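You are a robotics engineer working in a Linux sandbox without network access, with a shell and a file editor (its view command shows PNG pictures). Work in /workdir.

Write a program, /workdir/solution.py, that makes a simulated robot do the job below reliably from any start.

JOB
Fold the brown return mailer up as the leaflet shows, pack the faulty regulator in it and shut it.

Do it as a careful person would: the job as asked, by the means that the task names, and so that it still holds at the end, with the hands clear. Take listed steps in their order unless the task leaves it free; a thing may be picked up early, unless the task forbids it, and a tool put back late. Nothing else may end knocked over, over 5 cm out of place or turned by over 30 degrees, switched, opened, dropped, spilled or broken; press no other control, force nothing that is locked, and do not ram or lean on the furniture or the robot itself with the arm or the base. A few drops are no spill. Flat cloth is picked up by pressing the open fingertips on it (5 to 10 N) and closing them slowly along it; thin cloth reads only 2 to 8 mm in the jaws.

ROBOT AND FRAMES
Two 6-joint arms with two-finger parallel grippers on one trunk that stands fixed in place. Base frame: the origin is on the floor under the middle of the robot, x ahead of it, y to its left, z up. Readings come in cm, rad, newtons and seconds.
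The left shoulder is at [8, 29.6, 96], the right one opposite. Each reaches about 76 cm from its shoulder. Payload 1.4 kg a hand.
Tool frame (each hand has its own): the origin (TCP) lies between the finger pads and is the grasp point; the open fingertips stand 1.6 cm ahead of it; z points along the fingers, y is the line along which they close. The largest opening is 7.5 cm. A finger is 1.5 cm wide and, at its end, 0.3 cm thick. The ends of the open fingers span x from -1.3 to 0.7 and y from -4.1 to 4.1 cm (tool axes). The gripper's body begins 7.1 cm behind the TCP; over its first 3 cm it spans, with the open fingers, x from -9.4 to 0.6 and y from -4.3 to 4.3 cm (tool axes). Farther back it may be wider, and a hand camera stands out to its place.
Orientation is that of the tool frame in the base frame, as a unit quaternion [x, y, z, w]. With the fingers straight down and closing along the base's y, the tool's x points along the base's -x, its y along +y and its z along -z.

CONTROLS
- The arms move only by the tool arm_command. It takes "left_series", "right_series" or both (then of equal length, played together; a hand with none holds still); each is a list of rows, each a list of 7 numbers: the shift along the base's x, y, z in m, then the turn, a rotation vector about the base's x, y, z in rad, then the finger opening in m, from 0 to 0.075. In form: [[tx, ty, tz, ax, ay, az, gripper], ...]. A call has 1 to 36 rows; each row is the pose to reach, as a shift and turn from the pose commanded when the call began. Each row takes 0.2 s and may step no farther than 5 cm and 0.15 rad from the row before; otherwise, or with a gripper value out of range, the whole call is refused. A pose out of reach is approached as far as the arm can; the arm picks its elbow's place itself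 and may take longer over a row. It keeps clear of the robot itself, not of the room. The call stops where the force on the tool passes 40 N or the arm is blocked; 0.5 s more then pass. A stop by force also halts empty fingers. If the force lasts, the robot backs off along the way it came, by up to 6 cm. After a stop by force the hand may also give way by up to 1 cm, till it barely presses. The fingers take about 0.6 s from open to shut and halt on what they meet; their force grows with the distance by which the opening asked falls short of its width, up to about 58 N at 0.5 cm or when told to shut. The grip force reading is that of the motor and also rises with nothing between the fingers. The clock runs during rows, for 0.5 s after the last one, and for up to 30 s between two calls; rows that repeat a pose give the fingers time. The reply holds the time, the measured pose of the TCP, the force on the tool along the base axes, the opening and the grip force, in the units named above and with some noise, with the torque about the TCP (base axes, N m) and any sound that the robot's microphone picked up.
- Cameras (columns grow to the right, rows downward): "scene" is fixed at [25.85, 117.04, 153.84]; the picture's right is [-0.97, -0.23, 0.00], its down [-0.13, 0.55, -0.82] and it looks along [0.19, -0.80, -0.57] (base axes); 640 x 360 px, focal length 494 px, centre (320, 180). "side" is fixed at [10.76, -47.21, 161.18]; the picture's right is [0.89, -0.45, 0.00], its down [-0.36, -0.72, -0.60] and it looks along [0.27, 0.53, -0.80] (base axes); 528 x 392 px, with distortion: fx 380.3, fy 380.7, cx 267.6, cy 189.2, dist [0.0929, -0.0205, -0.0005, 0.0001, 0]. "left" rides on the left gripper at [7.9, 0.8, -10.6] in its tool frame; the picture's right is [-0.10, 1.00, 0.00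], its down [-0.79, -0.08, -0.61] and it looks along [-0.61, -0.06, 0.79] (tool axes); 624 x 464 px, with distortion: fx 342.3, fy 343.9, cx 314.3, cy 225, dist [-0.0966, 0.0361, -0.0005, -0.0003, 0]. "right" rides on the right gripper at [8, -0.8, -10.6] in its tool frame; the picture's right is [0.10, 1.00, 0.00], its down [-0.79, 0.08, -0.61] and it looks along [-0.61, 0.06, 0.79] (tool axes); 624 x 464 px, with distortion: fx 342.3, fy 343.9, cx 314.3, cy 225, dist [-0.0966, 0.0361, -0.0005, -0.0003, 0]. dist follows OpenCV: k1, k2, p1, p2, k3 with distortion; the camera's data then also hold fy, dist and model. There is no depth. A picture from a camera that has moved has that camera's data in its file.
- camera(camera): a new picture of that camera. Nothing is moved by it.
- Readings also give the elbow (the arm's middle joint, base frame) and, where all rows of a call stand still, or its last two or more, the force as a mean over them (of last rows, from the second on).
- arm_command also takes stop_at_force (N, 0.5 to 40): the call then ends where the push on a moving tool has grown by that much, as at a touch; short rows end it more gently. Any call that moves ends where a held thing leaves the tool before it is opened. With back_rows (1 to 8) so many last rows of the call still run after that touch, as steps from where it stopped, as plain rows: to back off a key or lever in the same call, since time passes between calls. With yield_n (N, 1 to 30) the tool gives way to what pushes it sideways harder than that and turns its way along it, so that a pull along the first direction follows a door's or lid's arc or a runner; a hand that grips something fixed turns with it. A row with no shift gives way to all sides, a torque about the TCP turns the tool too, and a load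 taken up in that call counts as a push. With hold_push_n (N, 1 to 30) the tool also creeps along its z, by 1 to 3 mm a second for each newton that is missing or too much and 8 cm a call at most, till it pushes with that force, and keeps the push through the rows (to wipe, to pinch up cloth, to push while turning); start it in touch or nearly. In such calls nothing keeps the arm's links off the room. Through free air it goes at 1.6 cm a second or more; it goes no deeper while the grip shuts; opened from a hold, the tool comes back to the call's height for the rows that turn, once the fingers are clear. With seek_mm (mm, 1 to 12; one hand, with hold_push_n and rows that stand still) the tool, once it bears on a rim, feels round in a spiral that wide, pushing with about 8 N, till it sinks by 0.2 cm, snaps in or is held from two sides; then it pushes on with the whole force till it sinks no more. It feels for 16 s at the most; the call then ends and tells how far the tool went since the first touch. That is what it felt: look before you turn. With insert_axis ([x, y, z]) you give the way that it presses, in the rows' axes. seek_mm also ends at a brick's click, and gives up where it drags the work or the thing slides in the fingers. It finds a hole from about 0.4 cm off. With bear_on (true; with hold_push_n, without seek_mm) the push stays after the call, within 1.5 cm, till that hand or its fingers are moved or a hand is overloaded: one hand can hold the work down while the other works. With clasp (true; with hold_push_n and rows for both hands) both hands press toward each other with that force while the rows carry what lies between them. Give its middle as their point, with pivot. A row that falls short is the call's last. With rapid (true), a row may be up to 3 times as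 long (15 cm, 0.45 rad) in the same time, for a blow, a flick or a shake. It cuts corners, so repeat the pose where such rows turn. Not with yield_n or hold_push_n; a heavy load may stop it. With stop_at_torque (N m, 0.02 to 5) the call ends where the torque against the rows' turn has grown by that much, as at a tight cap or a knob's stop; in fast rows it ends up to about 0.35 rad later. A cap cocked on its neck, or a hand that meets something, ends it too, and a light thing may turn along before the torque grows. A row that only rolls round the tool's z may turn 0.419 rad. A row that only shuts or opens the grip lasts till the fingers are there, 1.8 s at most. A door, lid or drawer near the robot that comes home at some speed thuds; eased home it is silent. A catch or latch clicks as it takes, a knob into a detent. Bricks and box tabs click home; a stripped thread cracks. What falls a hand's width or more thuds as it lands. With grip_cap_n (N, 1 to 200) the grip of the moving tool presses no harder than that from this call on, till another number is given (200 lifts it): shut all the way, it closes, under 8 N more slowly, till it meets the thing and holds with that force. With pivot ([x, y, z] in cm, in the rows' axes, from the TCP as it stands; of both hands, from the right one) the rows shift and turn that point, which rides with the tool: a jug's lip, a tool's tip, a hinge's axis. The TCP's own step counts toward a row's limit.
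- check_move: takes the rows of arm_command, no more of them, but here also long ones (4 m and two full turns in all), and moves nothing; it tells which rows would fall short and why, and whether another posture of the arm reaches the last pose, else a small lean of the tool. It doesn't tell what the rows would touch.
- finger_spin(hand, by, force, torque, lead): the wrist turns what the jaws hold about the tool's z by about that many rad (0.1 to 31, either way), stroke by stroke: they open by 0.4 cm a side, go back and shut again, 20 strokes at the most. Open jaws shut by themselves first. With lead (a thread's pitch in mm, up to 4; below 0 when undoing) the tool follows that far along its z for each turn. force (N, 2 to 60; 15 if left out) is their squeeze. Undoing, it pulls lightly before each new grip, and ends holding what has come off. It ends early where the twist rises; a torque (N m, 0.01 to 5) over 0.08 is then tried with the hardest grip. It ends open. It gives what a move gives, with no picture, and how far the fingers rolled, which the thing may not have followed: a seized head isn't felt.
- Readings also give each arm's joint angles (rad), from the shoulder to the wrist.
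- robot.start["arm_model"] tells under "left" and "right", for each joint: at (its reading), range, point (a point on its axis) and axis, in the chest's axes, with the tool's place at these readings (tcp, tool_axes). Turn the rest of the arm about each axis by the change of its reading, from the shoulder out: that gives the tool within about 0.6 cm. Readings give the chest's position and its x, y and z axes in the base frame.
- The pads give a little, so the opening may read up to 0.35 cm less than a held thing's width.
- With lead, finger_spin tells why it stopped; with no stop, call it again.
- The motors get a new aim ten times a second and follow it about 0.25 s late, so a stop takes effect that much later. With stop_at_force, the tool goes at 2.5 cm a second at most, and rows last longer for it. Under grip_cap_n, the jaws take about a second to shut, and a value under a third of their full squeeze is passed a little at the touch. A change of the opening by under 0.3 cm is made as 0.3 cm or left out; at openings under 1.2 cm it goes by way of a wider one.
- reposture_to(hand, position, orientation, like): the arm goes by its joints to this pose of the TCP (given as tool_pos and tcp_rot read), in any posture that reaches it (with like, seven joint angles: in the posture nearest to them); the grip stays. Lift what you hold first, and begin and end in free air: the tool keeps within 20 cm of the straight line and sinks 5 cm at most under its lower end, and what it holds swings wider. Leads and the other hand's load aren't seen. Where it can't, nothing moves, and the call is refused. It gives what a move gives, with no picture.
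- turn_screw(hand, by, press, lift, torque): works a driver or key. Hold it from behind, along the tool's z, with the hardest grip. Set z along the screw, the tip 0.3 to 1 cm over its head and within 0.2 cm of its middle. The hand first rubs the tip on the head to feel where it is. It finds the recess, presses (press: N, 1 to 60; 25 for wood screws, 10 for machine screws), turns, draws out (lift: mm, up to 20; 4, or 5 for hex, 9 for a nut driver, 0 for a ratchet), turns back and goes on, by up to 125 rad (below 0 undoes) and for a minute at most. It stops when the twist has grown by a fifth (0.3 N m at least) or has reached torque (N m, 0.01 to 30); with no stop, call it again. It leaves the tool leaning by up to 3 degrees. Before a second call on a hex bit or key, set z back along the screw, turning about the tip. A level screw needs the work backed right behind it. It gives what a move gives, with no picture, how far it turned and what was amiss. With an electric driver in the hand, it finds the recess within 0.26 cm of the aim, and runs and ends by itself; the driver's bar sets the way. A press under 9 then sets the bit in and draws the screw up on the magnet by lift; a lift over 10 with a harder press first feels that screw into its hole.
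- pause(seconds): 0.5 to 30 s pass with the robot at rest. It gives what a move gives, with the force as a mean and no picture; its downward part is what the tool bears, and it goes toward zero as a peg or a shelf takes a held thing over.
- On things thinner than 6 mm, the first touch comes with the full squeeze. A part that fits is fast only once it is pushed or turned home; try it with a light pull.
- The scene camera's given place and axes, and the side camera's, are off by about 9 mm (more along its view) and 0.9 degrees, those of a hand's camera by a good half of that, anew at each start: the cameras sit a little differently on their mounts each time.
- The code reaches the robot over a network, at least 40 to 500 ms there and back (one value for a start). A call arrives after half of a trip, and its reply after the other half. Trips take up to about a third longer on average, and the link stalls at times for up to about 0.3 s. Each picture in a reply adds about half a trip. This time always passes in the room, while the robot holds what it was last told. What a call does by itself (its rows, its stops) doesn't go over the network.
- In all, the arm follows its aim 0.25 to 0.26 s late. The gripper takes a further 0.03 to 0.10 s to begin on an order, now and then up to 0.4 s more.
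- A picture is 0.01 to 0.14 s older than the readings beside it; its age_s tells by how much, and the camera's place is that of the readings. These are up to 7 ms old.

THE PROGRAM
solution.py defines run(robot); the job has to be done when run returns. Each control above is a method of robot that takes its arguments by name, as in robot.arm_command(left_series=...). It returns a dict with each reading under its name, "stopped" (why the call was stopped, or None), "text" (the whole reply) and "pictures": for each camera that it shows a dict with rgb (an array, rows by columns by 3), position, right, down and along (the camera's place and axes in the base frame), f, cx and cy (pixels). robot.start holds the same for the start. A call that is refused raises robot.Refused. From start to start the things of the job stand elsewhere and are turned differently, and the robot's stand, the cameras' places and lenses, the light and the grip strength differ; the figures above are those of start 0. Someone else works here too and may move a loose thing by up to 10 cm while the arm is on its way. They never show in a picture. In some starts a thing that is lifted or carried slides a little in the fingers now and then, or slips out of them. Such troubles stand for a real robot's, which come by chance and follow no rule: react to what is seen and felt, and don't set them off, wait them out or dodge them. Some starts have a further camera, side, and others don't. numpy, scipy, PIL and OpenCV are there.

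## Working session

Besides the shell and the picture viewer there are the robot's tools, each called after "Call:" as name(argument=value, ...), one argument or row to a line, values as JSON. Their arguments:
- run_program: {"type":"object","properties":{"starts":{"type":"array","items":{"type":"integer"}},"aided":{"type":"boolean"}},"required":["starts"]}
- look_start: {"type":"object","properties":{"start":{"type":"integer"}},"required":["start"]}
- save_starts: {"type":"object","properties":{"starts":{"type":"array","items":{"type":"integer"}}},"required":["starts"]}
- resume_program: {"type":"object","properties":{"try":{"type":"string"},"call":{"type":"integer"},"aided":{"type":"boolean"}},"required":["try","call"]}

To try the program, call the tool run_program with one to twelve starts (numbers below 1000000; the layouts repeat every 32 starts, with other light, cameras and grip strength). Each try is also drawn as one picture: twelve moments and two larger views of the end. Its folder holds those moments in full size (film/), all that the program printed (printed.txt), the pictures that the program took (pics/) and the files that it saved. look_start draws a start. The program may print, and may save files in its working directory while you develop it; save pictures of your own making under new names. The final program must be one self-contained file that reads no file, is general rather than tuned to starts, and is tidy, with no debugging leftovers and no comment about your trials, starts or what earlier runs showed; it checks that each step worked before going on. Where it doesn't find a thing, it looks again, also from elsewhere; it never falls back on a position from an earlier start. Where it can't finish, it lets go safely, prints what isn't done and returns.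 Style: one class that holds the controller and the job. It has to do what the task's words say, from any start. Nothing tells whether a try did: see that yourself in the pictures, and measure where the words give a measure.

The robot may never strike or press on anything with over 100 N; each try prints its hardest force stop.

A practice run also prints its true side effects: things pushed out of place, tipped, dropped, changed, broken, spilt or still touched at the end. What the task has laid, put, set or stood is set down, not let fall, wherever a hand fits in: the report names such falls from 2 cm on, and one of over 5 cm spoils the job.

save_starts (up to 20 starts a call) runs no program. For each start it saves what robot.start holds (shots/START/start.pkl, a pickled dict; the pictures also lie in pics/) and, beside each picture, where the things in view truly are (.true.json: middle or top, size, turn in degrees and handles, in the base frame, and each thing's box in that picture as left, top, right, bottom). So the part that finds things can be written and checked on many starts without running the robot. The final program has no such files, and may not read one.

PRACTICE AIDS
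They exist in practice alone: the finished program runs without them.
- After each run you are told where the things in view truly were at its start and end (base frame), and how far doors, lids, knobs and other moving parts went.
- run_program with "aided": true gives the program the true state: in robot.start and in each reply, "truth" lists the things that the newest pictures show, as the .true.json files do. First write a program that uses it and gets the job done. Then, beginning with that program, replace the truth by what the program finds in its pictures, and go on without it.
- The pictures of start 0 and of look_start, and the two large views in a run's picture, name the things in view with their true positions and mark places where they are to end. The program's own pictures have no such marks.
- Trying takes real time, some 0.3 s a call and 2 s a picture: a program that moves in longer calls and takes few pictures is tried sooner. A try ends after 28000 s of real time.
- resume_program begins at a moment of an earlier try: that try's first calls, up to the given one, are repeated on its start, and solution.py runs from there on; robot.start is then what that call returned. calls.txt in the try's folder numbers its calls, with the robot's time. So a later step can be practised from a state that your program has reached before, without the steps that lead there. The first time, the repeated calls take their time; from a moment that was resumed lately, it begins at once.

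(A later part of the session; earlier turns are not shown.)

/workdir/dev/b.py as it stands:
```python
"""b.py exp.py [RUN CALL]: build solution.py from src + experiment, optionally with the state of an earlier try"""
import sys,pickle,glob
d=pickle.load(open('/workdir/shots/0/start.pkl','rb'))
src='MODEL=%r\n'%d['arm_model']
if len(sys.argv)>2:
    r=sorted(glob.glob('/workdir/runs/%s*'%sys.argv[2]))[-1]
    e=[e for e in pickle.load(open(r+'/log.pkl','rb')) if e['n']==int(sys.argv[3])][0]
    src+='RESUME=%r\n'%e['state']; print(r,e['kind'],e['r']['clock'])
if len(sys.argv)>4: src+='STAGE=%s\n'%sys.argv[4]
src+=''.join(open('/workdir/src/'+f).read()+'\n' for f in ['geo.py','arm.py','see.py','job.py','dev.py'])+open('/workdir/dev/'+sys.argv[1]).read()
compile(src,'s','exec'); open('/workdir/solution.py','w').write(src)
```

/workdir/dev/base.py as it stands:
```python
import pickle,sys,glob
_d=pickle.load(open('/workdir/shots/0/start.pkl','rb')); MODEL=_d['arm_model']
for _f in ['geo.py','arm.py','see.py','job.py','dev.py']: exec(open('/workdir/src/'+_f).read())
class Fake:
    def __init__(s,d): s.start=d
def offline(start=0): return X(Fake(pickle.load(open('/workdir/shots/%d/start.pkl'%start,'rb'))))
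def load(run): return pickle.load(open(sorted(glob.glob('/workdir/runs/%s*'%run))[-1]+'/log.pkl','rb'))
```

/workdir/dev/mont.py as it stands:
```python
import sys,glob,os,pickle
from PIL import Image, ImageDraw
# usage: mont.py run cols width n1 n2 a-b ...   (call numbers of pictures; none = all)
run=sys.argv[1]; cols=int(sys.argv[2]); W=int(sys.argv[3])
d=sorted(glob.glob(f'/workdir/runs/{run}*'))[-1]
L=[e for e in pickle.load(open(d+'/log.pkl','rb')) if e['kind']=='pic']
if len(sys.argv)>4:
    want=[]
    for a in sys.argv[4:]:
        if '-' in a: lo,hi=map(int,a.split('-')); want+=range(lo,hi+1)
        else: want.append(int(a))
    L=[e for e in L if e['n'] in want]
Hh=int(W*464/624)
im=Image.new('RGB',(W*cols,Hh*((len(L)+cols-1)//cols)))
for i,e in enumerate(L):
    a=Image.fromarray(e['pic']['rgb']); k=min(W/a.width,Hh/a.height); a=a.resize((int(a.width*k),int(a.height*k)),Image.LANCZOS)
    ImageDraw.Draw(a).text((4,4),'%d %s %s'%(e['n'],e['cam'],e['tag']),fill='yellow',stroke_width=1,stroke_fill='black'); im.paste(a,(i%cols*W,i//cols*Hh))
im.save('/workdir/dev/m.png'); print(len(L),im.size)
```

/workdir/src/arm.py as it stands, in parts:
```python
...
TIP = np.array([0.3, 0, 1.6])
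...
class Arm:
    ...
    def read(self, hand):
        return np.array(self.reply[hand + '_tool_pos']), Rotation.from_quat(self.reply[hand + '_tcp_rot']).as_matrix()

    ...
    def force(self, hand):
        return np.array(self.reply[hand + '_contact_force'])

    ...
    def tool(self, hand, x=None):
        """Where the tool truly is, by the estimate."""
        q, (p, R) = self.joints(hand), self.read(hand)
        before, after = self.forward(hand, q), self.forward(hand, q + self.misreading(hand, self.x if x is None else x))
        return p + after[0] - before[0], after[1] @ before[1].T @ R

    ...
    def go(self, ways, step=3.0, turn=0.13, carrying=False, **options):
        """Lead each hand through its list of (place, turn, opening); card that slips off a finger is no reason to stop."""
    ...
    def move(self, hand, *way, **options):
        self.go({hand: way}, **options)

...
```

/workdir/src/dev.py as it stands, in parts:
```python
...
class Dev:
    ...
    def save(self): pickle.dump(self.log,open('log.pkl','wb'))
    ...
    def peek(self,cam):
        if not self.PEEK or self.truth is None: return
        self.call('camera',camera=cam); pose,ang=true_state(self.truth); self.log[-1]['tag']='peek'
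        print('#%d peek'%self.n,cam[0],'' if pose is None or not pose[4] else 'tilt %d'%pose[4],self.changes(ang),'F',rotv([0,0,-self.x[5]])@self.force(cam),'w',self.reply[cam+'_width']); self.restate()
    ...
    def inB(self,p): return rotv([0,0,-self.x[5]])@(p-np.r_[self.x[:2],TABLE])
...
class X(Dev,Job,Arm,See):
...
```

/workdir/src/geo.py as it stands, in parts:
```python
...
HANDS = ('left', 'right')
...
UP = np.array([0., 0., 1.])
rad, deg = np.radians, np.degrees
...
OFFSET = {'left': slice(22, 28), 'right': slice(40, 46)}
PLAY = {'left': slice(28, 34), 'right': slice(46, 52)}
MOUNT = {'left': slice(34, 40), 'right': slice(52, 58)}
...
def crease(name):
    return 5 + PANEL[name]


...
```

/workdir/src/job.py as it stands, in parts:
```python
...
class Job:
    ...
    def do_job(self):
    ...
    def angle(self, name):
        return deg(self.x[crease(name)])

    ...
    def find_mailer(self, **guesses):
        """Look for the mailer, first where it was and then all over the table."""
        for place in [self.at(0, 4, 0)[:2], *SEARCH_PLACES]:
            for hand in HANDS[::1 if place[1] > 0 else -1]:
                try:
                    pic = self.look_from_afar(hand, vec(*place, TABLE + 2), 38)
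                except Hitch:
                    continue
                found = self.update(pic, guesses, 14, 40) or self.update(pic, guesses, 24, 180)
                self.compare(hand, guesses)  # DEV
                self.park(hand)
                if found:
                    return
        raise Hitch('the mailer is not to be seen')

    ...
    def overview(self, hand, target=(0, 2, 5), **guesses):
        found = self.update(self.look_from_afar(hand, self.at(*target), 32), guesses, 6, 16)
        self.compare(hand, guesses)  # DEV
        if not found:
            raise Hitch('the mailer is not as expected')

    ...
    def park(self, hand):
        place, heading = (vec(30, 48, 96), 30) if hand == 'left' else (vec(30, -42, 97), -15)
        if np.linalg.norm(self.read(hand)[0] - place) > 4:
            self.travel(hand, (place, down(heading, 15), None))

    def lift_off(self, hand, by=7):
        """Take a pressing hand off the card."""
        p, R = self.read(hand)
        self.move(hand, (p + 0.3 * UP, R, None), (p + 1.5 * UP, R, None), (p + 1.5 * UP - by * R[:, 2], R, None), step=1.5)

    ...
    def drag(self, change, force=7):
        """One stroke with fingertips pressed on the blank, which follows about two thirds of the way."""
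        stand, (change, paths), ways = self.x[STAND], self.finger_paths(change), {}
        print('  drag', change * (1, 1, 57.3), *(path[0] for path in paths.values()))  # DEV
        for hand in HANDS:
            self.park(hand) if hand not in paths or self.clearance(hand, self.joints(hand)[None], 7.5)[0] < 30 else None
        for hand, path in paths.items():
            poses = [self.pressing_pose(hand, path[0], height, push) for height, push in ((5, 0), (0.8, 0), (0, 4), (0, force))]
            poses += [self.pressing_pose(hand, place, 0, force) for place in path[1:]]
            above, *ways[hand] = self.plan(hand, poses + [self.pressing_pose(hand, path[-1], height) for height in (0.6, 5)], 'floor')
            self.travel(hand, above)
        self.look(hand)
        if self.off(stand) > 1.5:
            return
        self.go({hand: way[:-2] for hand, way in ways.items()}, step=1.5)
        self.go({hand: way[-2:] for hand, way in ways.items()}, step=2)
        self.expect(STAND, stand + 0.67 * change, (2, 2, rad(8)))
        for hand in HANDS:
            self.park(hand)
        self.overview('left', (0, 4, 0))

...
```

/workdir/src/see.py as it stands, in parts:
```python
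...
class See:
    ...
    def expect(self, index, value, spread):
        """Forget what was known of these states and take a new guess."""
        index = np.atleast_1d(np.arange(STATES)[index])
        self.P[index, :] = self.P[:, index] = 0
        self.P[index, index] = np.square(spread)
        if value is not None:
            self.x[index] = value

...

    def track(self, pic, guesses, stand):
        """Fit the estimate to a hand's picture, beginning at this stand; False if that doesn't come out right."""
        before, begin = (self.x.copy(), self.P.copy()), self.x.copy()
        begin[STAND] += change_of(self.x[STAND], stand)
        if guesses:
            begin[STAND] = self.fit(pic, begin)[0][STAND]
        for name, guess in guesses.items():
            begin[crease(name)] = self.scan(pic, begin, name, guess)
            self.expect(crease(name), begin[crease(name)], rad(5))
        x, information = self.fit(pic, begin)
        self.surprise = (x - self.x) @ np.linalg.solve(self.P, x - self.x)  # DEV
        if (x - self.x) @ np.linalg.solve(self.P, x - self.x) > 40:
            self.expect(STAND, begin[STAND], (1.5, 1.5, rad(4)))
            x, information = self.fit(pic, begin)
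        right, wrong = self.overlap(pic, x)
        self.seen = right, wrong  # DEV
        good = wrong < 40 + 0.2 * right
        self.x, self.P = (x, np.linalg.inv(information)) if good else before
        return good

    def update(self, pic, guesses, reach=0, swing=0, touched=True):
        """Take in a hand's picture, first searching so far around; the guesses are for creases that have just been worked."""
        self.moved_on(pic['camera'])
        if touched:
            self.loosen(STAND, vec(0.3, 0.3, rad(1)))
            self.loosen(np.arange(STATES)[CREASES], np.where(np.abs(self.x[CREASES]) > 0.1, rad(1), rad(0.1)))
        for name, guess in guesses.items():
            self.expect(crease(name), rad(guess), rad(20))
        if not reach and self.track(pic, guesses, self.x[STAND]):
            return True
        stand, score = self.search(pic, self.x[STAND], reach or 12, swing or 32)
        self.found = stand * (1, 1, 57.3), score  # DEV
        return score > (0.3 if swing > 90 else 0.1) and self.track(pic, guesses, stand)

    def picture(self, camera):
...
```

View /workdir/runs/061_start21/film.png

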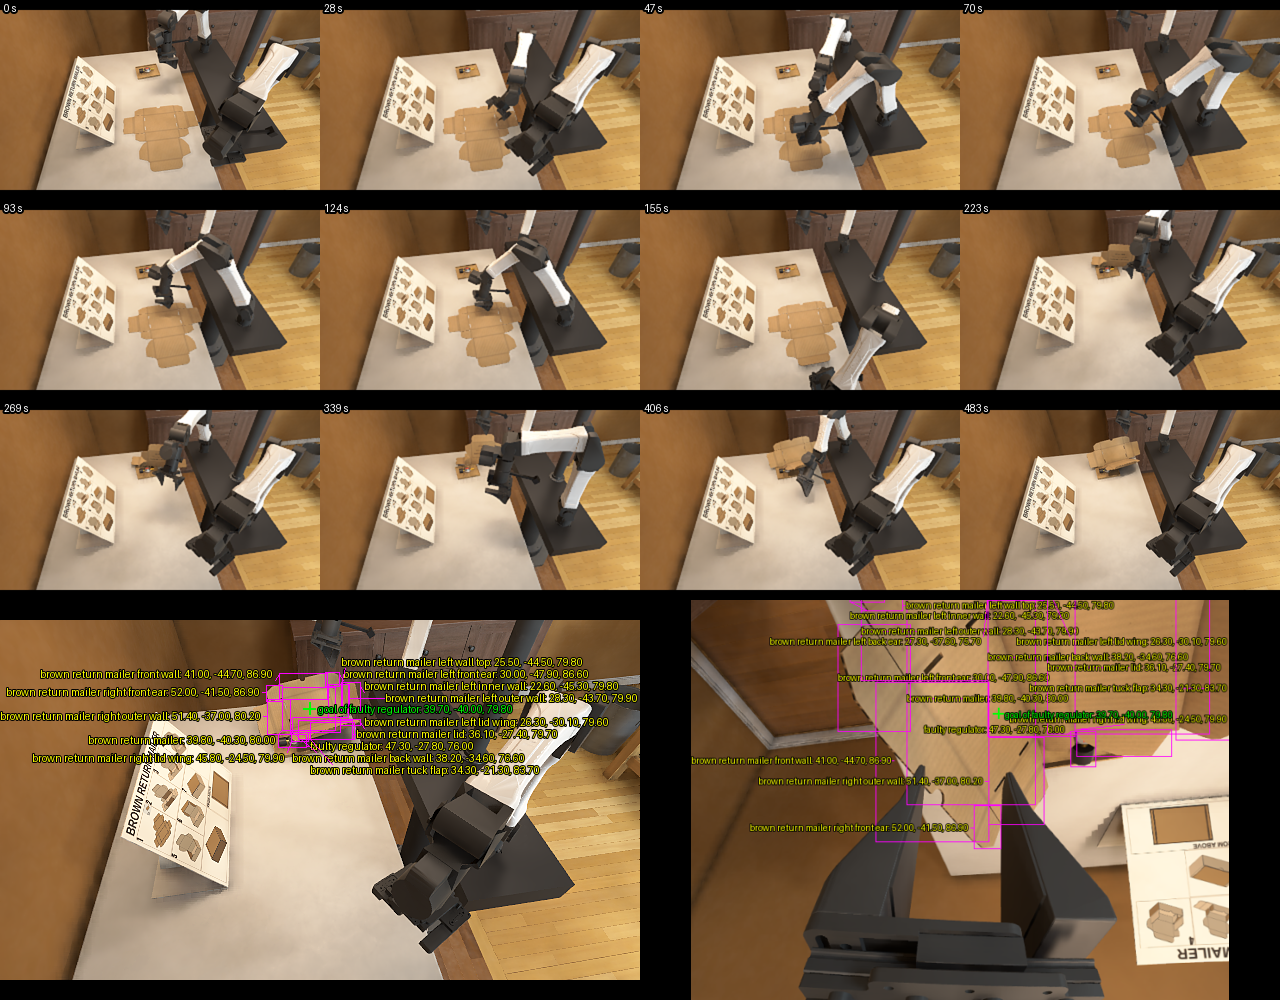

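```bash
cd /workdir; python3 dev/mont.py 061 3 560 82 87 92 95 98 101; sed -n 80,100p runs/061*/calls.txt | tr '\n' ';'
```

```text
6 (1680, 832)
80 159.6 s arm_command;81 160.4 s reposture_to;82 160.5 s camera;83 162.2 s arm_command;84 165.2 s arm_command;85 173.6 s arm_command;86 199.2 s pause;87 199.2 s camera;88 201.7 s arm_command;89 204.3 s arm_command;90 208.0 s arm_command;91 211.1 s arm_command;92 211.2 s camera;93 213.5 s arm_command;94 215.9 s arm_command;95 216.0 s camera;96 218.9 s arm_command;97 223.2 s arm_command;98 223.2 s camera;99 228.2 s arm_command;100 230.2 s arm_command;
```

View /workdir/dev/m.png

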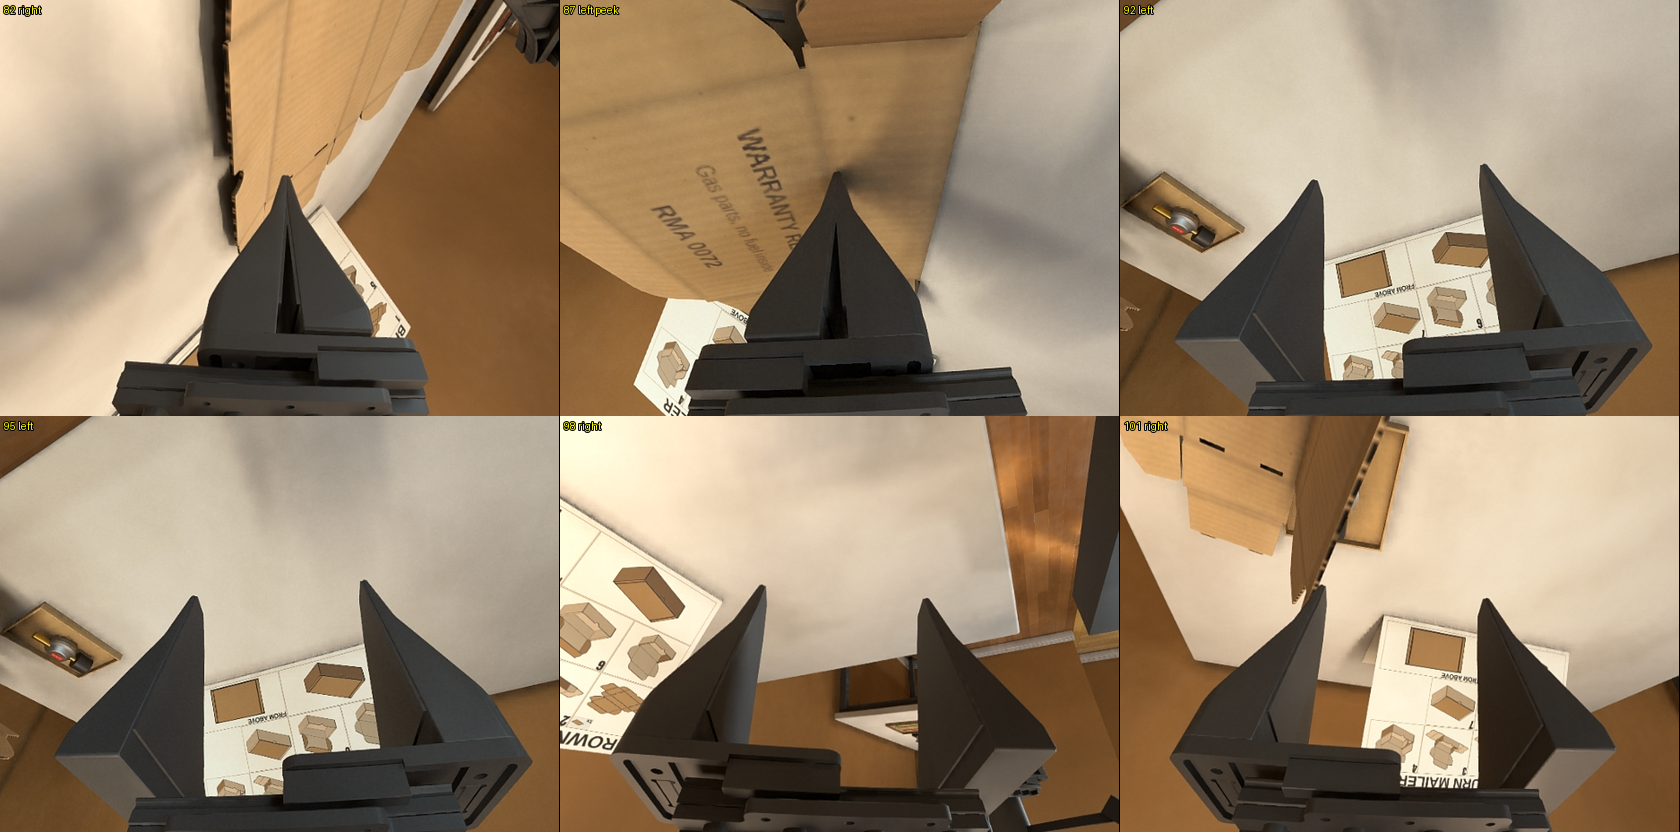

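View /workdir/runs/060_start21/film/06_177s.png

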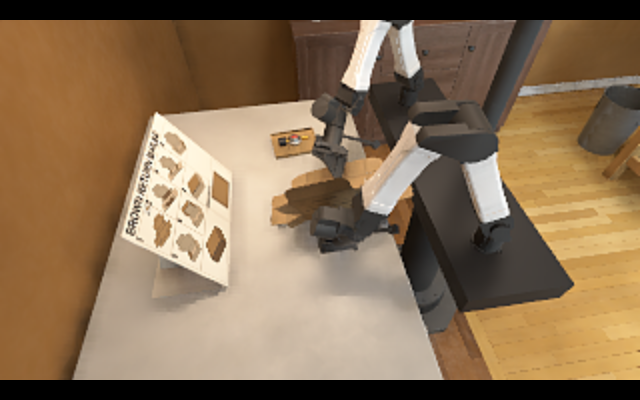

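```bash
cd /workdir; head -16 runs/030*/printed.txt | cut -c1-170; cat > /tmp/a.py <<'EOF'
exec(open('/workdir/dev/base.py').read())
c=offline(21)
for run,rng in (('030',range(18,40)),('061',range(82,86))):
  for e in load(run):
    if e['n'] in rng and 'left_tool_pos' in e['r']:
        c.__dict__.update(pickle.loads(e['state'])); c.reply=e['r']
        for h in HANDS:
            p,R=c.tool(h); t=c.inB(p+R@TIP)
            if t[2]<0.7: print(run,e['n'],h,t,c.force(h),'raw',c.read(h)[0]+c.read(h)[1]@TIP,deg(c.x[OFFSET[h]]),deg(c.x[PLAY[h]]),c.x[MOUNT[h]]*[1,1,1,57,57,57])
EOF
python3 /tmp/a.py
```

```text
#28  left [43.9  16.6  74.2  -1.72  0.  ]  n 113 moved [ 0.16 -0.52  0.15]
#33 peeled left [43.9  16.2  74.2  -1.72  0.  ] tuck 23 n 78 moved [-0.03 -0.16  0.  ]
#35  left [43.9  16.2  74.2  -1.72  0.  ] tuck 23 n 143 moved [ 0.16 -0.21  0.4 ]
   plan right None tilt 8 margin 0.99 gap 0.7 2 5
#37  right [43.9  16.2  74.2  -1.72  0.  ] front 20 tuck 23 n 109 moved [-0.11  0.11  0.08]
   plan right None tilt 8 margin 0.99 gap 0.7 2 5
#38 hold right tip [-1.3  -4.21 -0.02] F [-1.81 -2.96 15.8 ] w 0.0
#40 peak left [43.9  16.2  74.1  -1.72  0.  ] front 20 back 148 lid -10 tuck 16 backearL -30 backearR -30 
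#42 peak left [43.9  16.1  74.1  -2.29  0.  ] front 20 back 152 lid -5 tuck 15 backearL -43 backearR -43 
#44 peak left [43.9  16.   74.1  -1.72  0.  ] front 20 back 158 lid -13 tuck 12 backearL -60 backearR -60 
#44  left tip [-3.57  0.71  1.69] F [-1.81 10.35 29.  ] w 0.0
#46 set left [43.9  16.   74.1  -1.72  0.  ] front 20 back 89 tuck 18 backearL -32 backearR -32 n 30 moved [0.09 0.04 0.06]
#48  right [43.9  16.   74.1  -1.72  0.  ] front 20 back 89 tuck 18 backearL -32 backearR -32 n 72 moved [ 0.03 -0.04  0.05]
#50  left [43.9  16.   74.1  -1.72  0.  ] front 20 back 89 tuck 18 backearL -32 n 154 moved [ 0.03  0.35 -0.04]
#51 hold left tip [-6.58  2.06  0.2 ] F [-2.45 -1.77 22.7 ] w 0.0
   plan right front tilt 12 margin 0.92 gap -0.2 23 32
030 29 left [-3.19 24.17 -0.14] [ 0.9 -0.6 21.6] raw [41.71 41.09 74.03] [-0.2   0.95 -1.02  1.65 -0.09 -2.5 ] [ 0.26 -0.12 -0.02  0.06 -0.68  0.48] [-0.04  0.07  0.41 -0.45  0.22  0.19]
030 30 left [-3.18 24.15 -0.16] [ 1.   0.8 22.2] raw [41.71 41.08 74.02] [-0.2   0.95 -1.02  1.65 -0.09 -2.5 ] [ 0.26 -0.12 -0.02  0.06 -0.68  0.48] [-0.04  0.07  0.41 -0.45  0.22  0.19]
030 38 right [-1.3  -4.21 -0.02] [-1.9 -2.9 15.8] raw [42.73 12.37 73.88] [-0.52 -0.37  0.93 -0.75 -1.36 -2.43] [ 0.05 -0.01  0.   -0.13 -0.25 -0.23] [ 0.46 -0.19 -0.07 -0.23 -0.2  -0.04]
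030 39 right [-1.28 -4.21 -0.02] [-0.2 -1.6 15.8] raw [42.75 12.36 73.89] [-0.52 -0.37  0.93 -0.75 -1.36 -2.43] [ 0.05 -0.01  0.   -0.13 -0.25 -0.23] [ 0.46 -0.19 -0.07 -0.23 -0.2  -0.04]
061 84 right [-1.26 -4.29 -0.21] [-0.8 -3.2 16.5] raw [40.67 11.04 73.85] [ 0.68  0.17  0.45 -0.57 -1.35 -2.5 ] [-0.03 -0.08 -0.05 -0.3   0.04 -0.11] [ 0.44 -0.24 -0.05 -0.27 -0.22 -0.15]
061 85 right [-1.24 -4.3  -0.25] [ 0.6 -2.7 14. ] raw [40.7  11.03 73.8 ] [ 0.68  0.17  0.45 -0.57 -1.35 -2.5 ] [-0.03 -0.08 -0.05 -0.3   0.04 -0.11] [ 0.44 -0.24 -0.05 -0.27 -0.22 -0.15]
```

```bash
cd /workdir; python3 - <<'EOF'
p='/workdir/src/job.py'; s=open(p).read()
s=s.replace('''        """Take a pressing hand off the card."""
        p, R = self.read(hand)
        self.move(hand, (p + 0.3 * UP, R, None), (p + 1.5 * UP, R, None), (p + 1.5 * UP - by * R[:, 2], R, None), step=1.5)''','''        """Take a pressing hand off the card, opening it so that nothing clings to the fingertips."""
        (p, R), opening = self.read(hand), max(self.opening[hand], 2)
        self.move(hand, (p + 0.3 * UP, R, None), *[(p + 1.6 * UP, R, opening)] * 3, (p + 1.6 * UP - by * R[:, 2], R, opening), step=1.5)''')
s=s.replace("""        self.go({hand: way[-2:] for hand, way in ways.items()}, step=2)
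""","""        self.go({hand: [way[-2], *[(*way[-2][:2], 2)] * 3, (*way[-1][:2], 2)] for hand, way in ways.items()}, step=2)
""")
s=s.replace("for height in (0.6, 5)], 'floor')","for height in (0.8, 5)], 'floor')")
# a look from afar has to show the mailer
s=s.replace("found = self.update(pic, guesses, 14, 40) or self.update(pic, guesses, 24, 180)","found = self.update(pic, guesses, 14, 40) or self.update(pic, guesses, 24, 180)")
open(p,'w').write(s)
p='/workdir/src/see.py'; s=open(p).read()
s=s.replace("""    def track(self, pic, guesses, stand):""","""    def track(self, pic, guesses, stand, least=0):""")
s=s.replace("good = wrong < 40 + 0.2 * right","good = wrong < 40 + 0.2 * right and right >= least")
s=s.replace("and self.track(pic, guesses, stand)\n","and self.track(pic, guesses, stand, 150)\n")
open(p,'w').write(s)
EOF
cat > dev/k1.py <<'EOF'
def run(robot):
    c=X(robot)
    try:
        c.expect(crease('back'), rad(89), rad(5)); c.lift_off('right'); c.peek('right'); c.park('right')
        c.overview('left', (0, 3, 8), back=89, lid=0, tuck=c.angle('tuck'), backearL=-30, backearR=-30)
        c.do_job()
    finally: c.save()
EOF
python3 dev/b.py k1.py 061 88 7
```

```text
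/workdir/runs/061_start21 move 201.7
```

Call:
resume_program(
  try="061_start21",
  call=88,
  aided=true,
)

```text
start 21: the program ran to its end; ended at 856 s after 250 calls; force stops 1, the hardest at 40 N; side effects: none; picture: runs/062_start21/film.png
truly, at the start (base frame, cm): brown return mailer middle [44.0, 16.5, 74.1], turned -2.0 degrees; faulty regulator middle [47.3, -27.8, 76.0], turned 5.0 degrees; brown return mailer inside top [44.0, 16.9, 74.3], turned -2.0 degrees; brown return mailer left front ear middle [32.3, 8.6, 74.1], turned to -0.0 degrees (shut 90.0, open 0.0); brown return mailer front wall middle [43.8, 8.2, 74.1], turned to 0.0 degrees (shut 90.0, open 0.0); brown return mailer left lid wing middle [34.3, 33.3, 74.1], turned to 0.0 degrees (shut 90.0, open 0.0); regulator tray middle [46.9, -27.8, 74.7], turned 5.0 degrees; brown return mailer left outer wall middle [32.0, 16.8, 74.1], turned to -0.0 degrees (shut 90.0, open 0.0); brown return mailer left wall top middle [29.0, 16.9, 74.1], turned to 0.0 degrees (shut 90.0, open 0.0); brown return mailer tuck flap middle [44.6, 40.7, 74.1], turned to -0.0 degrees (shut 90.0, open 0.0); brown return mailer left inner wall middle [26.1, 17.0, 74.1], turned to 0.0 degrees (shut 90.0, open 0.0); brown return mailer left back ear middle [32.8, 25.0, 74.1], turned to 0.0 degrees (shut 90.0, open 0.0); brown return mailer right front ear middle [55.2, 8.0, 74.1], turned to -0.0 degrees (shut 90.0, open 0.0); brown return mailer lid middle [44.4, 32.9, 74.1], turned to -0.0 degrees (shut 90.0, open 0.0); brown return mailer back wall middle [44.2, 24.8, 74.1], turned to -0.0 degrees (shut 90.0, open 0.0); brown return mailer right outer wall middle [56.0, 16.2, 74.1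], turned to -0.0 degrees (shut 90.0, open 0.0)
truly, at the end (base frame, cm): brown return mailer middle [44.0, 9.2, 74.1], turned -84.0 degrees; brown return mailer inside top [44.4, 9.2, 74.3], turned -84.0 degrees; regulator tray middle [46.9, -27.8, 74.7], turned 5.0 degrees; brown return mailer left wall top middle [43.1, 18.2, 79.4], turned to 91.7 degrees (shut 90.0, open 0.0); brown return mailer left front ear middle [39.9, 17.9, 76.7], turned to 89.5 degrees (shut 90.0, open 0.0); brown return mailer left outer wall middle [43.1, 18.5, 76.8], turned to 89.5 degrees (shut 90.0, open 0.0); brown return mailer left inner wall middle [43.1, 17.8, 76.8], turned to 87.5 degrees (shut 90.0, open 0.0); brown return mailer left lid wing middle [43.2, 17.1, 77.3], turned to 97.7 degrees (shut 90.0, open 0.0); brown return mailer left back ear middle [46.2, 18.5, 76.6], turned to 89.5 degrees (shut 90.0, open 0.0); brown return mailer lid middle [44.0, 9.2, 79.2], turned to 91.0 degrees (shut 90.0, open 0.0); brown return mailer front wall middle [38.3, 8.6, 76.8], turned to 89.1 degrees (shut 90.0, open 0.0); brown return mailer tuck flap middle [38.6, 8.7, 76.7], turned to 88.5 degrees (shut 90.0, open 0.0)
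truly, parts that move: brown return mailer left front ear turns from 90 (shut) to 0 (open) degrees: -0 at the start, -0 to 161.3 on the way, 89.5 at the end; brown return mailer front wall turns from 90 (shut) to 0 (open) degrees: 0 at the start, 0 to 91.4 on the way, 89.1 at the end; brown return mailer left lid wing turns from 90 (shut) to 0 (open) degrees: 0 at the start, 0 to 163.6 on the way, 97.7 at the end; brown return mailer left outer wall turns from 90 (shut) to 0 (open) degrees: -0 at the start, -0.1 to 90.5 on the way, 89.5 at the end; brown return mailer left wall top turns from 90 (shut) to 0 (open) degrees: 0 at the start, -0.1 to 93.9 on the way, 91.7 at the end; brown return mailer tuck flap turns from 90 (shut) to 0 (open) degrees: -0 at the start, -0 to 112.9 on the way, 88.5 at the end; brown return mailer left inner wall turns from 90 (shut) to 0 (open) degrees: 0 at the start, 0 to 111.1 on the way, 87.5 at the end; brown return mailer left back ear turns from 90 (shut) to 0 (open) degrees: 0 at the start, -49.4 to 152 on the way, 89.5 at the end
16 s6 
== 18 folding the crease "wingR" 273
#275 r (42.7 10.3 -82) err(-0.5 0.9 0.4)  | topL!(92)=77 innerL!(87)=97 frontearL!(90)=96 topR!(92)=68 innerR!(87)=93 234/3 s4 
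#278 peek r  wingR 113 F [11.25 -1.88  3.1 ] w 1.98
#280 r (42.9 11.0 -78) err(-0.6 0.9 0.6) wingR 67 | lid=-0 topL!(92)=78 innerL!(87)=97 frontearL!(90)=96 topR!(92)=68 innerR!(87)=93 wingR=64 234/2 s21 
   not yet folding the crease "wingR" [64]
#282 r (42.7 11.1 -78) err(-0.7 1.1 1.2)  | topL!(92)=78 innerL!(87)=97 frontearL!(90)=96 topR!(92)=68 235/2 s3 
#285 peek r  wingR 161 F [ 2.9  -0.32 -0.1 ] w 1.82
#287 r (42.7 11.1 -79) err(-0.7 1.1 0.5) wingR 96 | lid=-1 topL!(92)=78 innerL!(87)=97 frontearL!(90)=96 topR!(92)=69 innerR!(87)=93 wingR=92 235/0 s3 
== 19 folding the crease "wingL" 287
#289 l (42.7 10.9 -78) err(-0.7 0.9 1.2)  | front=91 innerL!(87)=95 frontearL!(90)=96 topR!(92)=71 innerR!(87)=97 634/14 s16 
#292 r (42.7 10.7 -78) err(-0.7 0.7 1.0)  | innerL!(87)=94 topR!(92)=70 innerR!(87)=97 815/33 s5 
   pinch 0.22
#296 l (43.0 10.8 -78) err(-0.4 0.8 1.2)  | innerL!(87)=93 topR!(92)=70 innerR!(87)=97 383/10 s7 f0.30
#298 l (42.8 10.9 -79) err(-0.6 0.9 0.8)  | topR!(92)=71 innerR!(87)=96 186/5 s4 
   pinch 0.22
#301 l (42.9 10.9 -78) err(-0.6 0.9 1.7) wingL 33 | lid=-1 wingL=31 topR!(92)=71 innerR!(87)=96 167/6 s2 
== 20 folding the crease "wingL" 301
#303 l (42.9 10.8 -79) err(-0.6 0.8 0.5)  | topR!(92)=73 innerR!(87)=96 244/5 s6 
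#306 peek l  wingL 113 F [-9.68 -1.08  1.2 ] w 1.99
#308 l (43.6 10.2 -82) err(-0.5 1.0 1.8) wingL 66 | lid=-1 wingL!(66)=81 topR!(92)=72 innerR!(87)=96 218/1 s23 
   not yet folding the crease "wingL" [81]
#310 l (43.5 10.1 -83) err(-0.6 0.9 0.6)  | wingL!(66)=77 topR!(92)=72 innerR!(87)=96 249/1 s3 
#313 peek l  wingL 164 F [-1.8   0.92 -0.5 ] w 1.66
#315 l (43.5 10.1 -83) err(-0.6 0.8 0.8) wingL 98 | lid=-1 wingL=96 topR!(92)=73 innerR!(87)=96 218/0 s2 
== 21 folding the crease "lid" 315
#318 r (43.6 10.3 -82) err(-0.5 1.0 1.1)  | front=90 topR!(92)=77 innerR!(87)=95 798/31 s8 
#321 r (43.5 10.3 -83) err(-0.6 1.0 0.6)  | topR!(92)=78 innerR!(87)=95 390/9 s3 
#324 l (43.6 10.2 -83) err(-0.5 0.9 0.9)  | topR!(92)=79 innerR!(87)=95 281/2 s1 
#326 peek l  lid 63 tuck 106 F [1.53 0.11 3.3 ] w 3.56
#328 peek l  lid 72 tuck 103 F [-2.46 -5.03 10.9 ] w 3.85
#331 peek l  lid 91 tuck 88 F [ 0.66  1.23 11.1 ] w 5.03
#337 l (43.5 10.1 -83) err(-0.5 0.9 1.4)  | lid=90 topR!(92)=80 innerR!(87)=96 447/4 s9 f0.79
The regulator is packed and the mailer is shut.
```

```bash
cd /workdir; cp -r src dev/src_c8a; sed -n 1,125p runs/062*/printed.txt | cut -c1-175
```

```text
#90 peek r  back 86 lid -0 tuck 16 backearL -27 backearR -27 F [ 3.21  2.36 -3.4 ] w 2.0
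#93 l (41.0 15.5 3) err(-0.1 1.2 0.9)  | back=86 lid=1 tuck=14 backearL=-30 backearR=-27 549/12 s7 f0.58
== 7 folding the crease "front" 93
#96 r (40.7 15.2 3) err(-0.4 0.9 0.5)  |  558/1 s3 
  #97 ['stopped in row 6 (right hand): the force on the tool passed its limit at 40 N (the readings are from after the']
Trouble while folding the crease "front": stopped in row 6 (right hand): the force on the tool passed its limit at 40 N (the readings are from after the stop); the commanded p
   at #97 <lambda>>raise_front_wall>move>go
#103 l (40.8 15.4 3) err(-0.3 1.1 0.7)  | front=12 563/5 s3 f0.61
#106 r (40.6 15.3 3) err(-0.5 1.0 0.2)  |  546/0 s1 
   pinch 0.22
#110 peek r  front 86 F [-5.43  1.65 24.8 ] w 0.26
#112 r (40.1 16.1 4) err(-1.9 -1.8 0.1) front 46 | front!(46)=57 588/6 s25 
== 8 folding the crease "frontearR" 112
#115 l (40.7 18.0 5) err(-1.3 0.1 1.2)  |  697/3 s42 
#117 l (40.8 18.4 4) err(-1.2 0.5 0.6)  |  836/3 s4 
   pinch 0.22
#122 r (43.1 10.8 -83) err(-0.6 0.8 0.7) front 88 back 83 |  704/9 s9 f0.32
#124 r (43.3 10.8 -83) err(-0.4 0.8 0.7)  |  438/8 s9 
#127 peek r  frontearR 157 F [ 1.28  0.55 -1.6 ] w 0.0
#129 r (43.1 10.9 -84) err(-0.6 0.9 0.1) frontearR 93 | frontearR=92 916/13 s6 
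== 9 folding the crease "backearR" 129
#131 r (43.1 10.9 -83) err(-0.6 0.9 0.6)  |  581/24 s3 
#134 peek r  back 78 backearR 151 F [ 1.76 -2.13  1.6 ] w 0.0
#136 r (43.1 11.0 -83) err(-0.5 1.0 0.6) backearR 90 | back=77 backearR=91 1061/23 s7 
== 10 folding the crease "frontearL" 136
#138 l (43.8 10.9 -84) err(-1.2 0.9 1.0) front 51 | front=54 1212/40 s11 
#141 r (44.1 10.8 -85) err(-0.9 0.8 0.9)  |  666/5 s6 
   pinch 0.23
#145 l (44.5 10.9 -85) err(-0.6 0.7 1.5) front 89 |  518/8 s5 f0.41
#147 l (44.6 11.0 -85) err(-0.5 0.8 1.1)  |  461/4 s8 
#150 peek l  frontearL 161 F [-1.22  3.22 -0.9 ] w 0.0
#152 l (44.6 10.9 -84) err(-0.5 0.7 1.5) frontearL 96 | frontearL=95 942/16 s6 
== 11 folding the crease "backearL" 152
#154 l (44.5 10.8 -85) err(-0.6 0.6 1.1)  |  559/24 s2 
#157 peek l  back 74 backearL 152 F [-0.6  -1.05  2.6 ] w 0.0
#159 l (44.5 10.7 -85) err(-0.7 0.5 1.3) backearL 90 | back=75 backearL=91 1083/21 s3 
== 12 rolling in a side wall 159
#161 r (45.8 11.0 -82) err(-1.0 0.7 0.7) front 52 | front=53 1174/29 s25 
#164 l (46.0 11.0 -81) err(-0.8 0.7 1.2)  |  637/23 s3 
   pinch 0.22
#168 r (42.5 11.3 -84) err(-1.0 0.8 0.9) front 89 back 77 |  660/7 s11 f0.28
#170 r (42.7 11.5 -83) err(-0.8 1.0 1.5)  |  284/3 s8 
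#174 r (42.5 11.8 -84) err(-1.0 1.3 0.9) back 92 | back!(92)=102 199/19 s4 
   plan right outerR tilt 17 margin 0.85 gap 0.3 23 39
#176 r (43.3 11.4 -84) err(-0.2 0.9 0.8)  |  489/6 s78 
  #180 ['stopped in row 33 (right hand): the held thing left the tool; the commanded pose is now the measured one']
#182 peek r tilt 1 outerR 89 topR 74 innerR 97 frontearR 90 F [-0.55  0.56 -5.8 ] w 1.48
#185 peek r  topR 71 innerR 109 F [ 0.35 -3.35 19.1 ] w 0.95
#187 l (43.0 10.9 -84) err(-0.3 0.5 1.7) t2 front 83 topR 76 innerR 105 | front=80 topR!(76)=93 innerR!(105)=92 1042/15 s15 
#188 peek r tilt 2  F [ 1.62 -3.88 18.9 ] w 0.9
#191 peek r tilt 2  F [ 1.57 -6.39 28.9 ] w 0.88
#195 r (42.8 10.9 -84) err(-0.5 0.8 1.0)  | outerR=89 topR!(76)=60 innerR=96 543/6 s4 f0.44
== 13 rolling in a side wall 195
#199 r (42.5 10.9 -84) err(-0.8 0.8 1.2)  | topR!(76)=60 innerR!(103)=96 1035/8 s3 
   pinch 0.22
#203 l (42.7 10.8 -84) err(-0.6 0.6 1.3) front 90 | topR!(76)=60 498/3 s7 f0.32
#205 l (42.7 10.7 -84) err(-0.6 0.5 1.0)  | topR!(76)=61 innerR!(103)=96 513/7 s6 
  #209 ['stopped in row 33 (left hand): the held thing left the tool; the commanded pose is now the measured one']
#211 peek l  outerL 89 topL 71 innerL 101 frontearL 90 F [ 1.64  2.35 -2.8 ] w 1.51
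  #213 ['heard: click, click']
#214 peek l  topL 81 F [-1.44 -5.49 24.2 ] w 0.97
#218 l (42.5 10.9 -83) err(-0.6 0.5 1.0)  | outerL=88 topL!(80)=87 innerL=93 topR!(77)=61 449/1 s3 f0.29
== 14 pressing the side walls home 218
#220 r (42.4 11.3 -84) err(-0.7 0.9 0.6)  | front=90 topL!(80)=88 topR!(77)=61 innerR!(102)=95 1051/20 s10 
#224 r (42.3 11.3 -83) err(-0.8 0.9 1.0)  | topR!(77)=66 innerR!(102)=94 1039/1 s18 
  #225 ['heard: click, click']
#230 l (42.4 10.3 -81) err(-0.7 0.9 0.8) topR 93 innerR 87 | topR!(93)=66 innerR!(87)=95 1030/4 s20 
== 15 packing the regulator 233
#236 r (42.4 10.2 -81) err(-0.7 0.8 1.0) topL 92 | topL!(92)=82 frontearL!(90)=96 topR!(93)=65 innerR!(87)=95 687/4 s4 f0.67
#240 reg [  46.74  -26.92 -173.31] [1.24 2.03] ([47.3, -27.8, 76.0], 5.0, 0)
   label [ 46.78 -26.85  -3.05] [ 46.74 -26.92  -3.02]
   plan right None tilt 4 margin 0.74 gap -0.9 7 9
   grip 5.05
#246 peek r tilt 1 innerL 87 F [ 4.29 -6.76  0.5 ] w 5.05
  #247 ['the right forearm leant on something, up to 7 N']
  #248 ['the right forearm leant on something, up to 7 N']
#252 reg [43.52 10.88 96.81] [1.32 2.1 ] ([44.1, 10.3, 75.9], 96.0, 0)
== 16 folding the crease "tuck" 252
#255 l (42.5 10.3 -81) err(-0.7 0.9 0.8) back 89 tuck 21 | topL!(92)=82 innerL!(87)=98 frontearL!(90)=96 topR!(93)=66 innerR!(87)=95 643/38 s3 
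   pinch 0.22
#259 r (42.6 10.2 -81) err(-0.6 0.8 0.8)  | topL!(92)=82 innerL!(87)=98 frontearL!(90)=96 topR!(93)=66 innerR!(87)=94 557/18 s4 f0.41
#261 r (42.6 10.3 -81) err(-0.6 0.9 0.7)  | topL!(92)=82 innerL!(87)=98 frontearL!(90)=96 topR!(93)=66 innerR!(87)=94 0/0 s0 
   pinch 0.2
#266 peek r  tuck 113 F [ 0.9  -1.35  5.8 ] w 3.22
#268 r (42.8 10.3 -81) err(-0.4 0.9 0.8) tuck 66 | lid=0 tuck=67 topL!(92)=82 innerL!(87)=98 frontearL!(90)=96 topR!(92)=67 519/34 s8 
== 17 folding the crease "wingR" 268
#270 r (42.6 10.3 -81) err(-0.6 0.9 1.0)  | topL!(92)=79 innerL!(87)=96 frontearL!(90)=96 topR!(92)=68 innerR!(87)=94 216/8 s3 
   pinch 0.22
#273 r (42.8 10.3 -81) err(-0.4 0.9 0.6) wingR 33 | lid=2 topL!(92)=77 innerL!(87)=97 frontearL!(90)=96 topR!(92)=67 innerR!(87)=94 wingR=32 258/16 s6 
== 18 folding the crease "wingR" 273
#275 r (42.7 10.3 -82) err(-0.5 0.9 0.4)  | topL!(92)=77 innerL!(87)=97 frontearL!(90)=96 topR!(92)=68 innerR!(87)=93 234/3 s4 
#278 peek r  wingR 113 F [11.25 -1.88  3.1 ] w 1.98
#280 r (42.9 11.0 -78) err(-0.6 0.9 0.6) wingR 67 | lid=-0 topL!(92)=78 innerL!(87)=97 frontearL!(90)=96 topR!(92)=68 innerR!(87)=93 wingR=64 234/2 s21 
   not yet folding the crease "wingR" [64]
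#282 r (42.7 11.1 -78) err(-0.7 1.1 1.2)  | topL!(92)=78 innerL!(87)=97 frontearL!(90)=96 topR!(92)=68 235/2 s3 
#285 peek r  wingR 161 F [ 2.9  -0.32 -0.1 ] w 1.82
#287 r (42.7 11.1 -79) err(-0.7 1.1 0.5) wingR 96 | lid=-1 topL!(92)=78 innerL!(87)=97 frontearL!(90)=96 topR!(92)=69 innerR!(87)=93 wingR=92 235/0 s3 
== 19 folding the crease "wingL" 287
#289 l (42.7 10.9 -78) err(-0.7 0.9 1.2)  | front=91 innerL!(87)=95 frontearL!(90)=96 topR!(92)=71 innerR!(87)=97 634/14 s16 
#292 r (42.7 10.7 -78) err(-0.7 0.7 1.0)  | innerL!(87)=94 topR!(92)=70 innerR!(87)=97 815/33 s5 
   pinch 0.22
#296 l (43.0 10.8 -78) err(-0.4 0.8 1.2)  | innerL!(87)=93 topR!(92)=70 innerR!(87)=97 383/10 s7 f0.30
#298 l (42.8 10.9 -79) err(-0.6 0.9 0.8)  | topR!(92)=71 innerR!(87)=96 186/5 s4 
   pinch 0.22
#301 l (42.9 10.9 -78) err(-0.6 0.9 1.7) wingL 33 | lid=-1 wingL=31 topR!(92)=71 innerR!(87)=96 167/6 s2 
== 20 folding the crease "wingL" 301
#303 l (42.9 10.8 -79) err(-0.6 0.8 0.5)  | topR!(92)=73 innerR!(87)=96 244/5 s6 
#306 peek l  wingL 113 F [-9.68 -1.08  1.2 ] w 1.99
#308 l (43.6 10.2 -82) err(-0.5 1.0 1.8) wingL 66 | lid=-1 wingL!(66)=81 topR!(92)=72 innerR!(87)=96 218/1 s23 
   not yet folding the crease "wingL" [81]
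#310 l (43.5 10.1 -83) err(-0.6 0.9 0.6)  | wingL!(66)=77 topR!(92)=72 innerR!(87)=96 249/1 s3 
#313 peek l  wingL 164 F [-1.8   0.92 -0.5 ] w 1.66
#315 l (43.5 10.1 -83) err(-0.6 0.8 0.8) wingL 98 | lid=-1 wingL=96 topR!(92)=73 innerR!(87)=96 218/0 s2 
== 21 folding the crease "lid" 315
#318 r (43.6 10.3 -82) err(-0.5 1.0 1.1)  | front=90 topR!(92)=77 innerR!(87)=95 798/31 s8 
#321 r (43.5 10.3 -83) err(-0.6 1.0 0.6)  | topR!(92)=78 innerR!(87)=95 390/9 s3 
#324 l (43.6 10.2 -83) err(-0.5 0.9 0.9)  | topR!(92)=79 innerR!(87)=95 281/2 s1 
#326 peek l  lid 63 tuck 106 F [1.53 0.11 3.3 ] w 3.56
#328 peek l  lid 72 tuck 103 F [-2.46 -5.03 10.9 ] w 3.85
#331 peek l  lid 91 tuck 88 F [ 0.66  1.23 11.1 ] w 5.03
#337 l (43.5 10.1 -83) err(-0.5 0.9 1.4)  | lid=90 topR!(92)=80 innerR!(87)=96 447/4 s9 f0.79
The regulator is packed and the mailer is shut.
```

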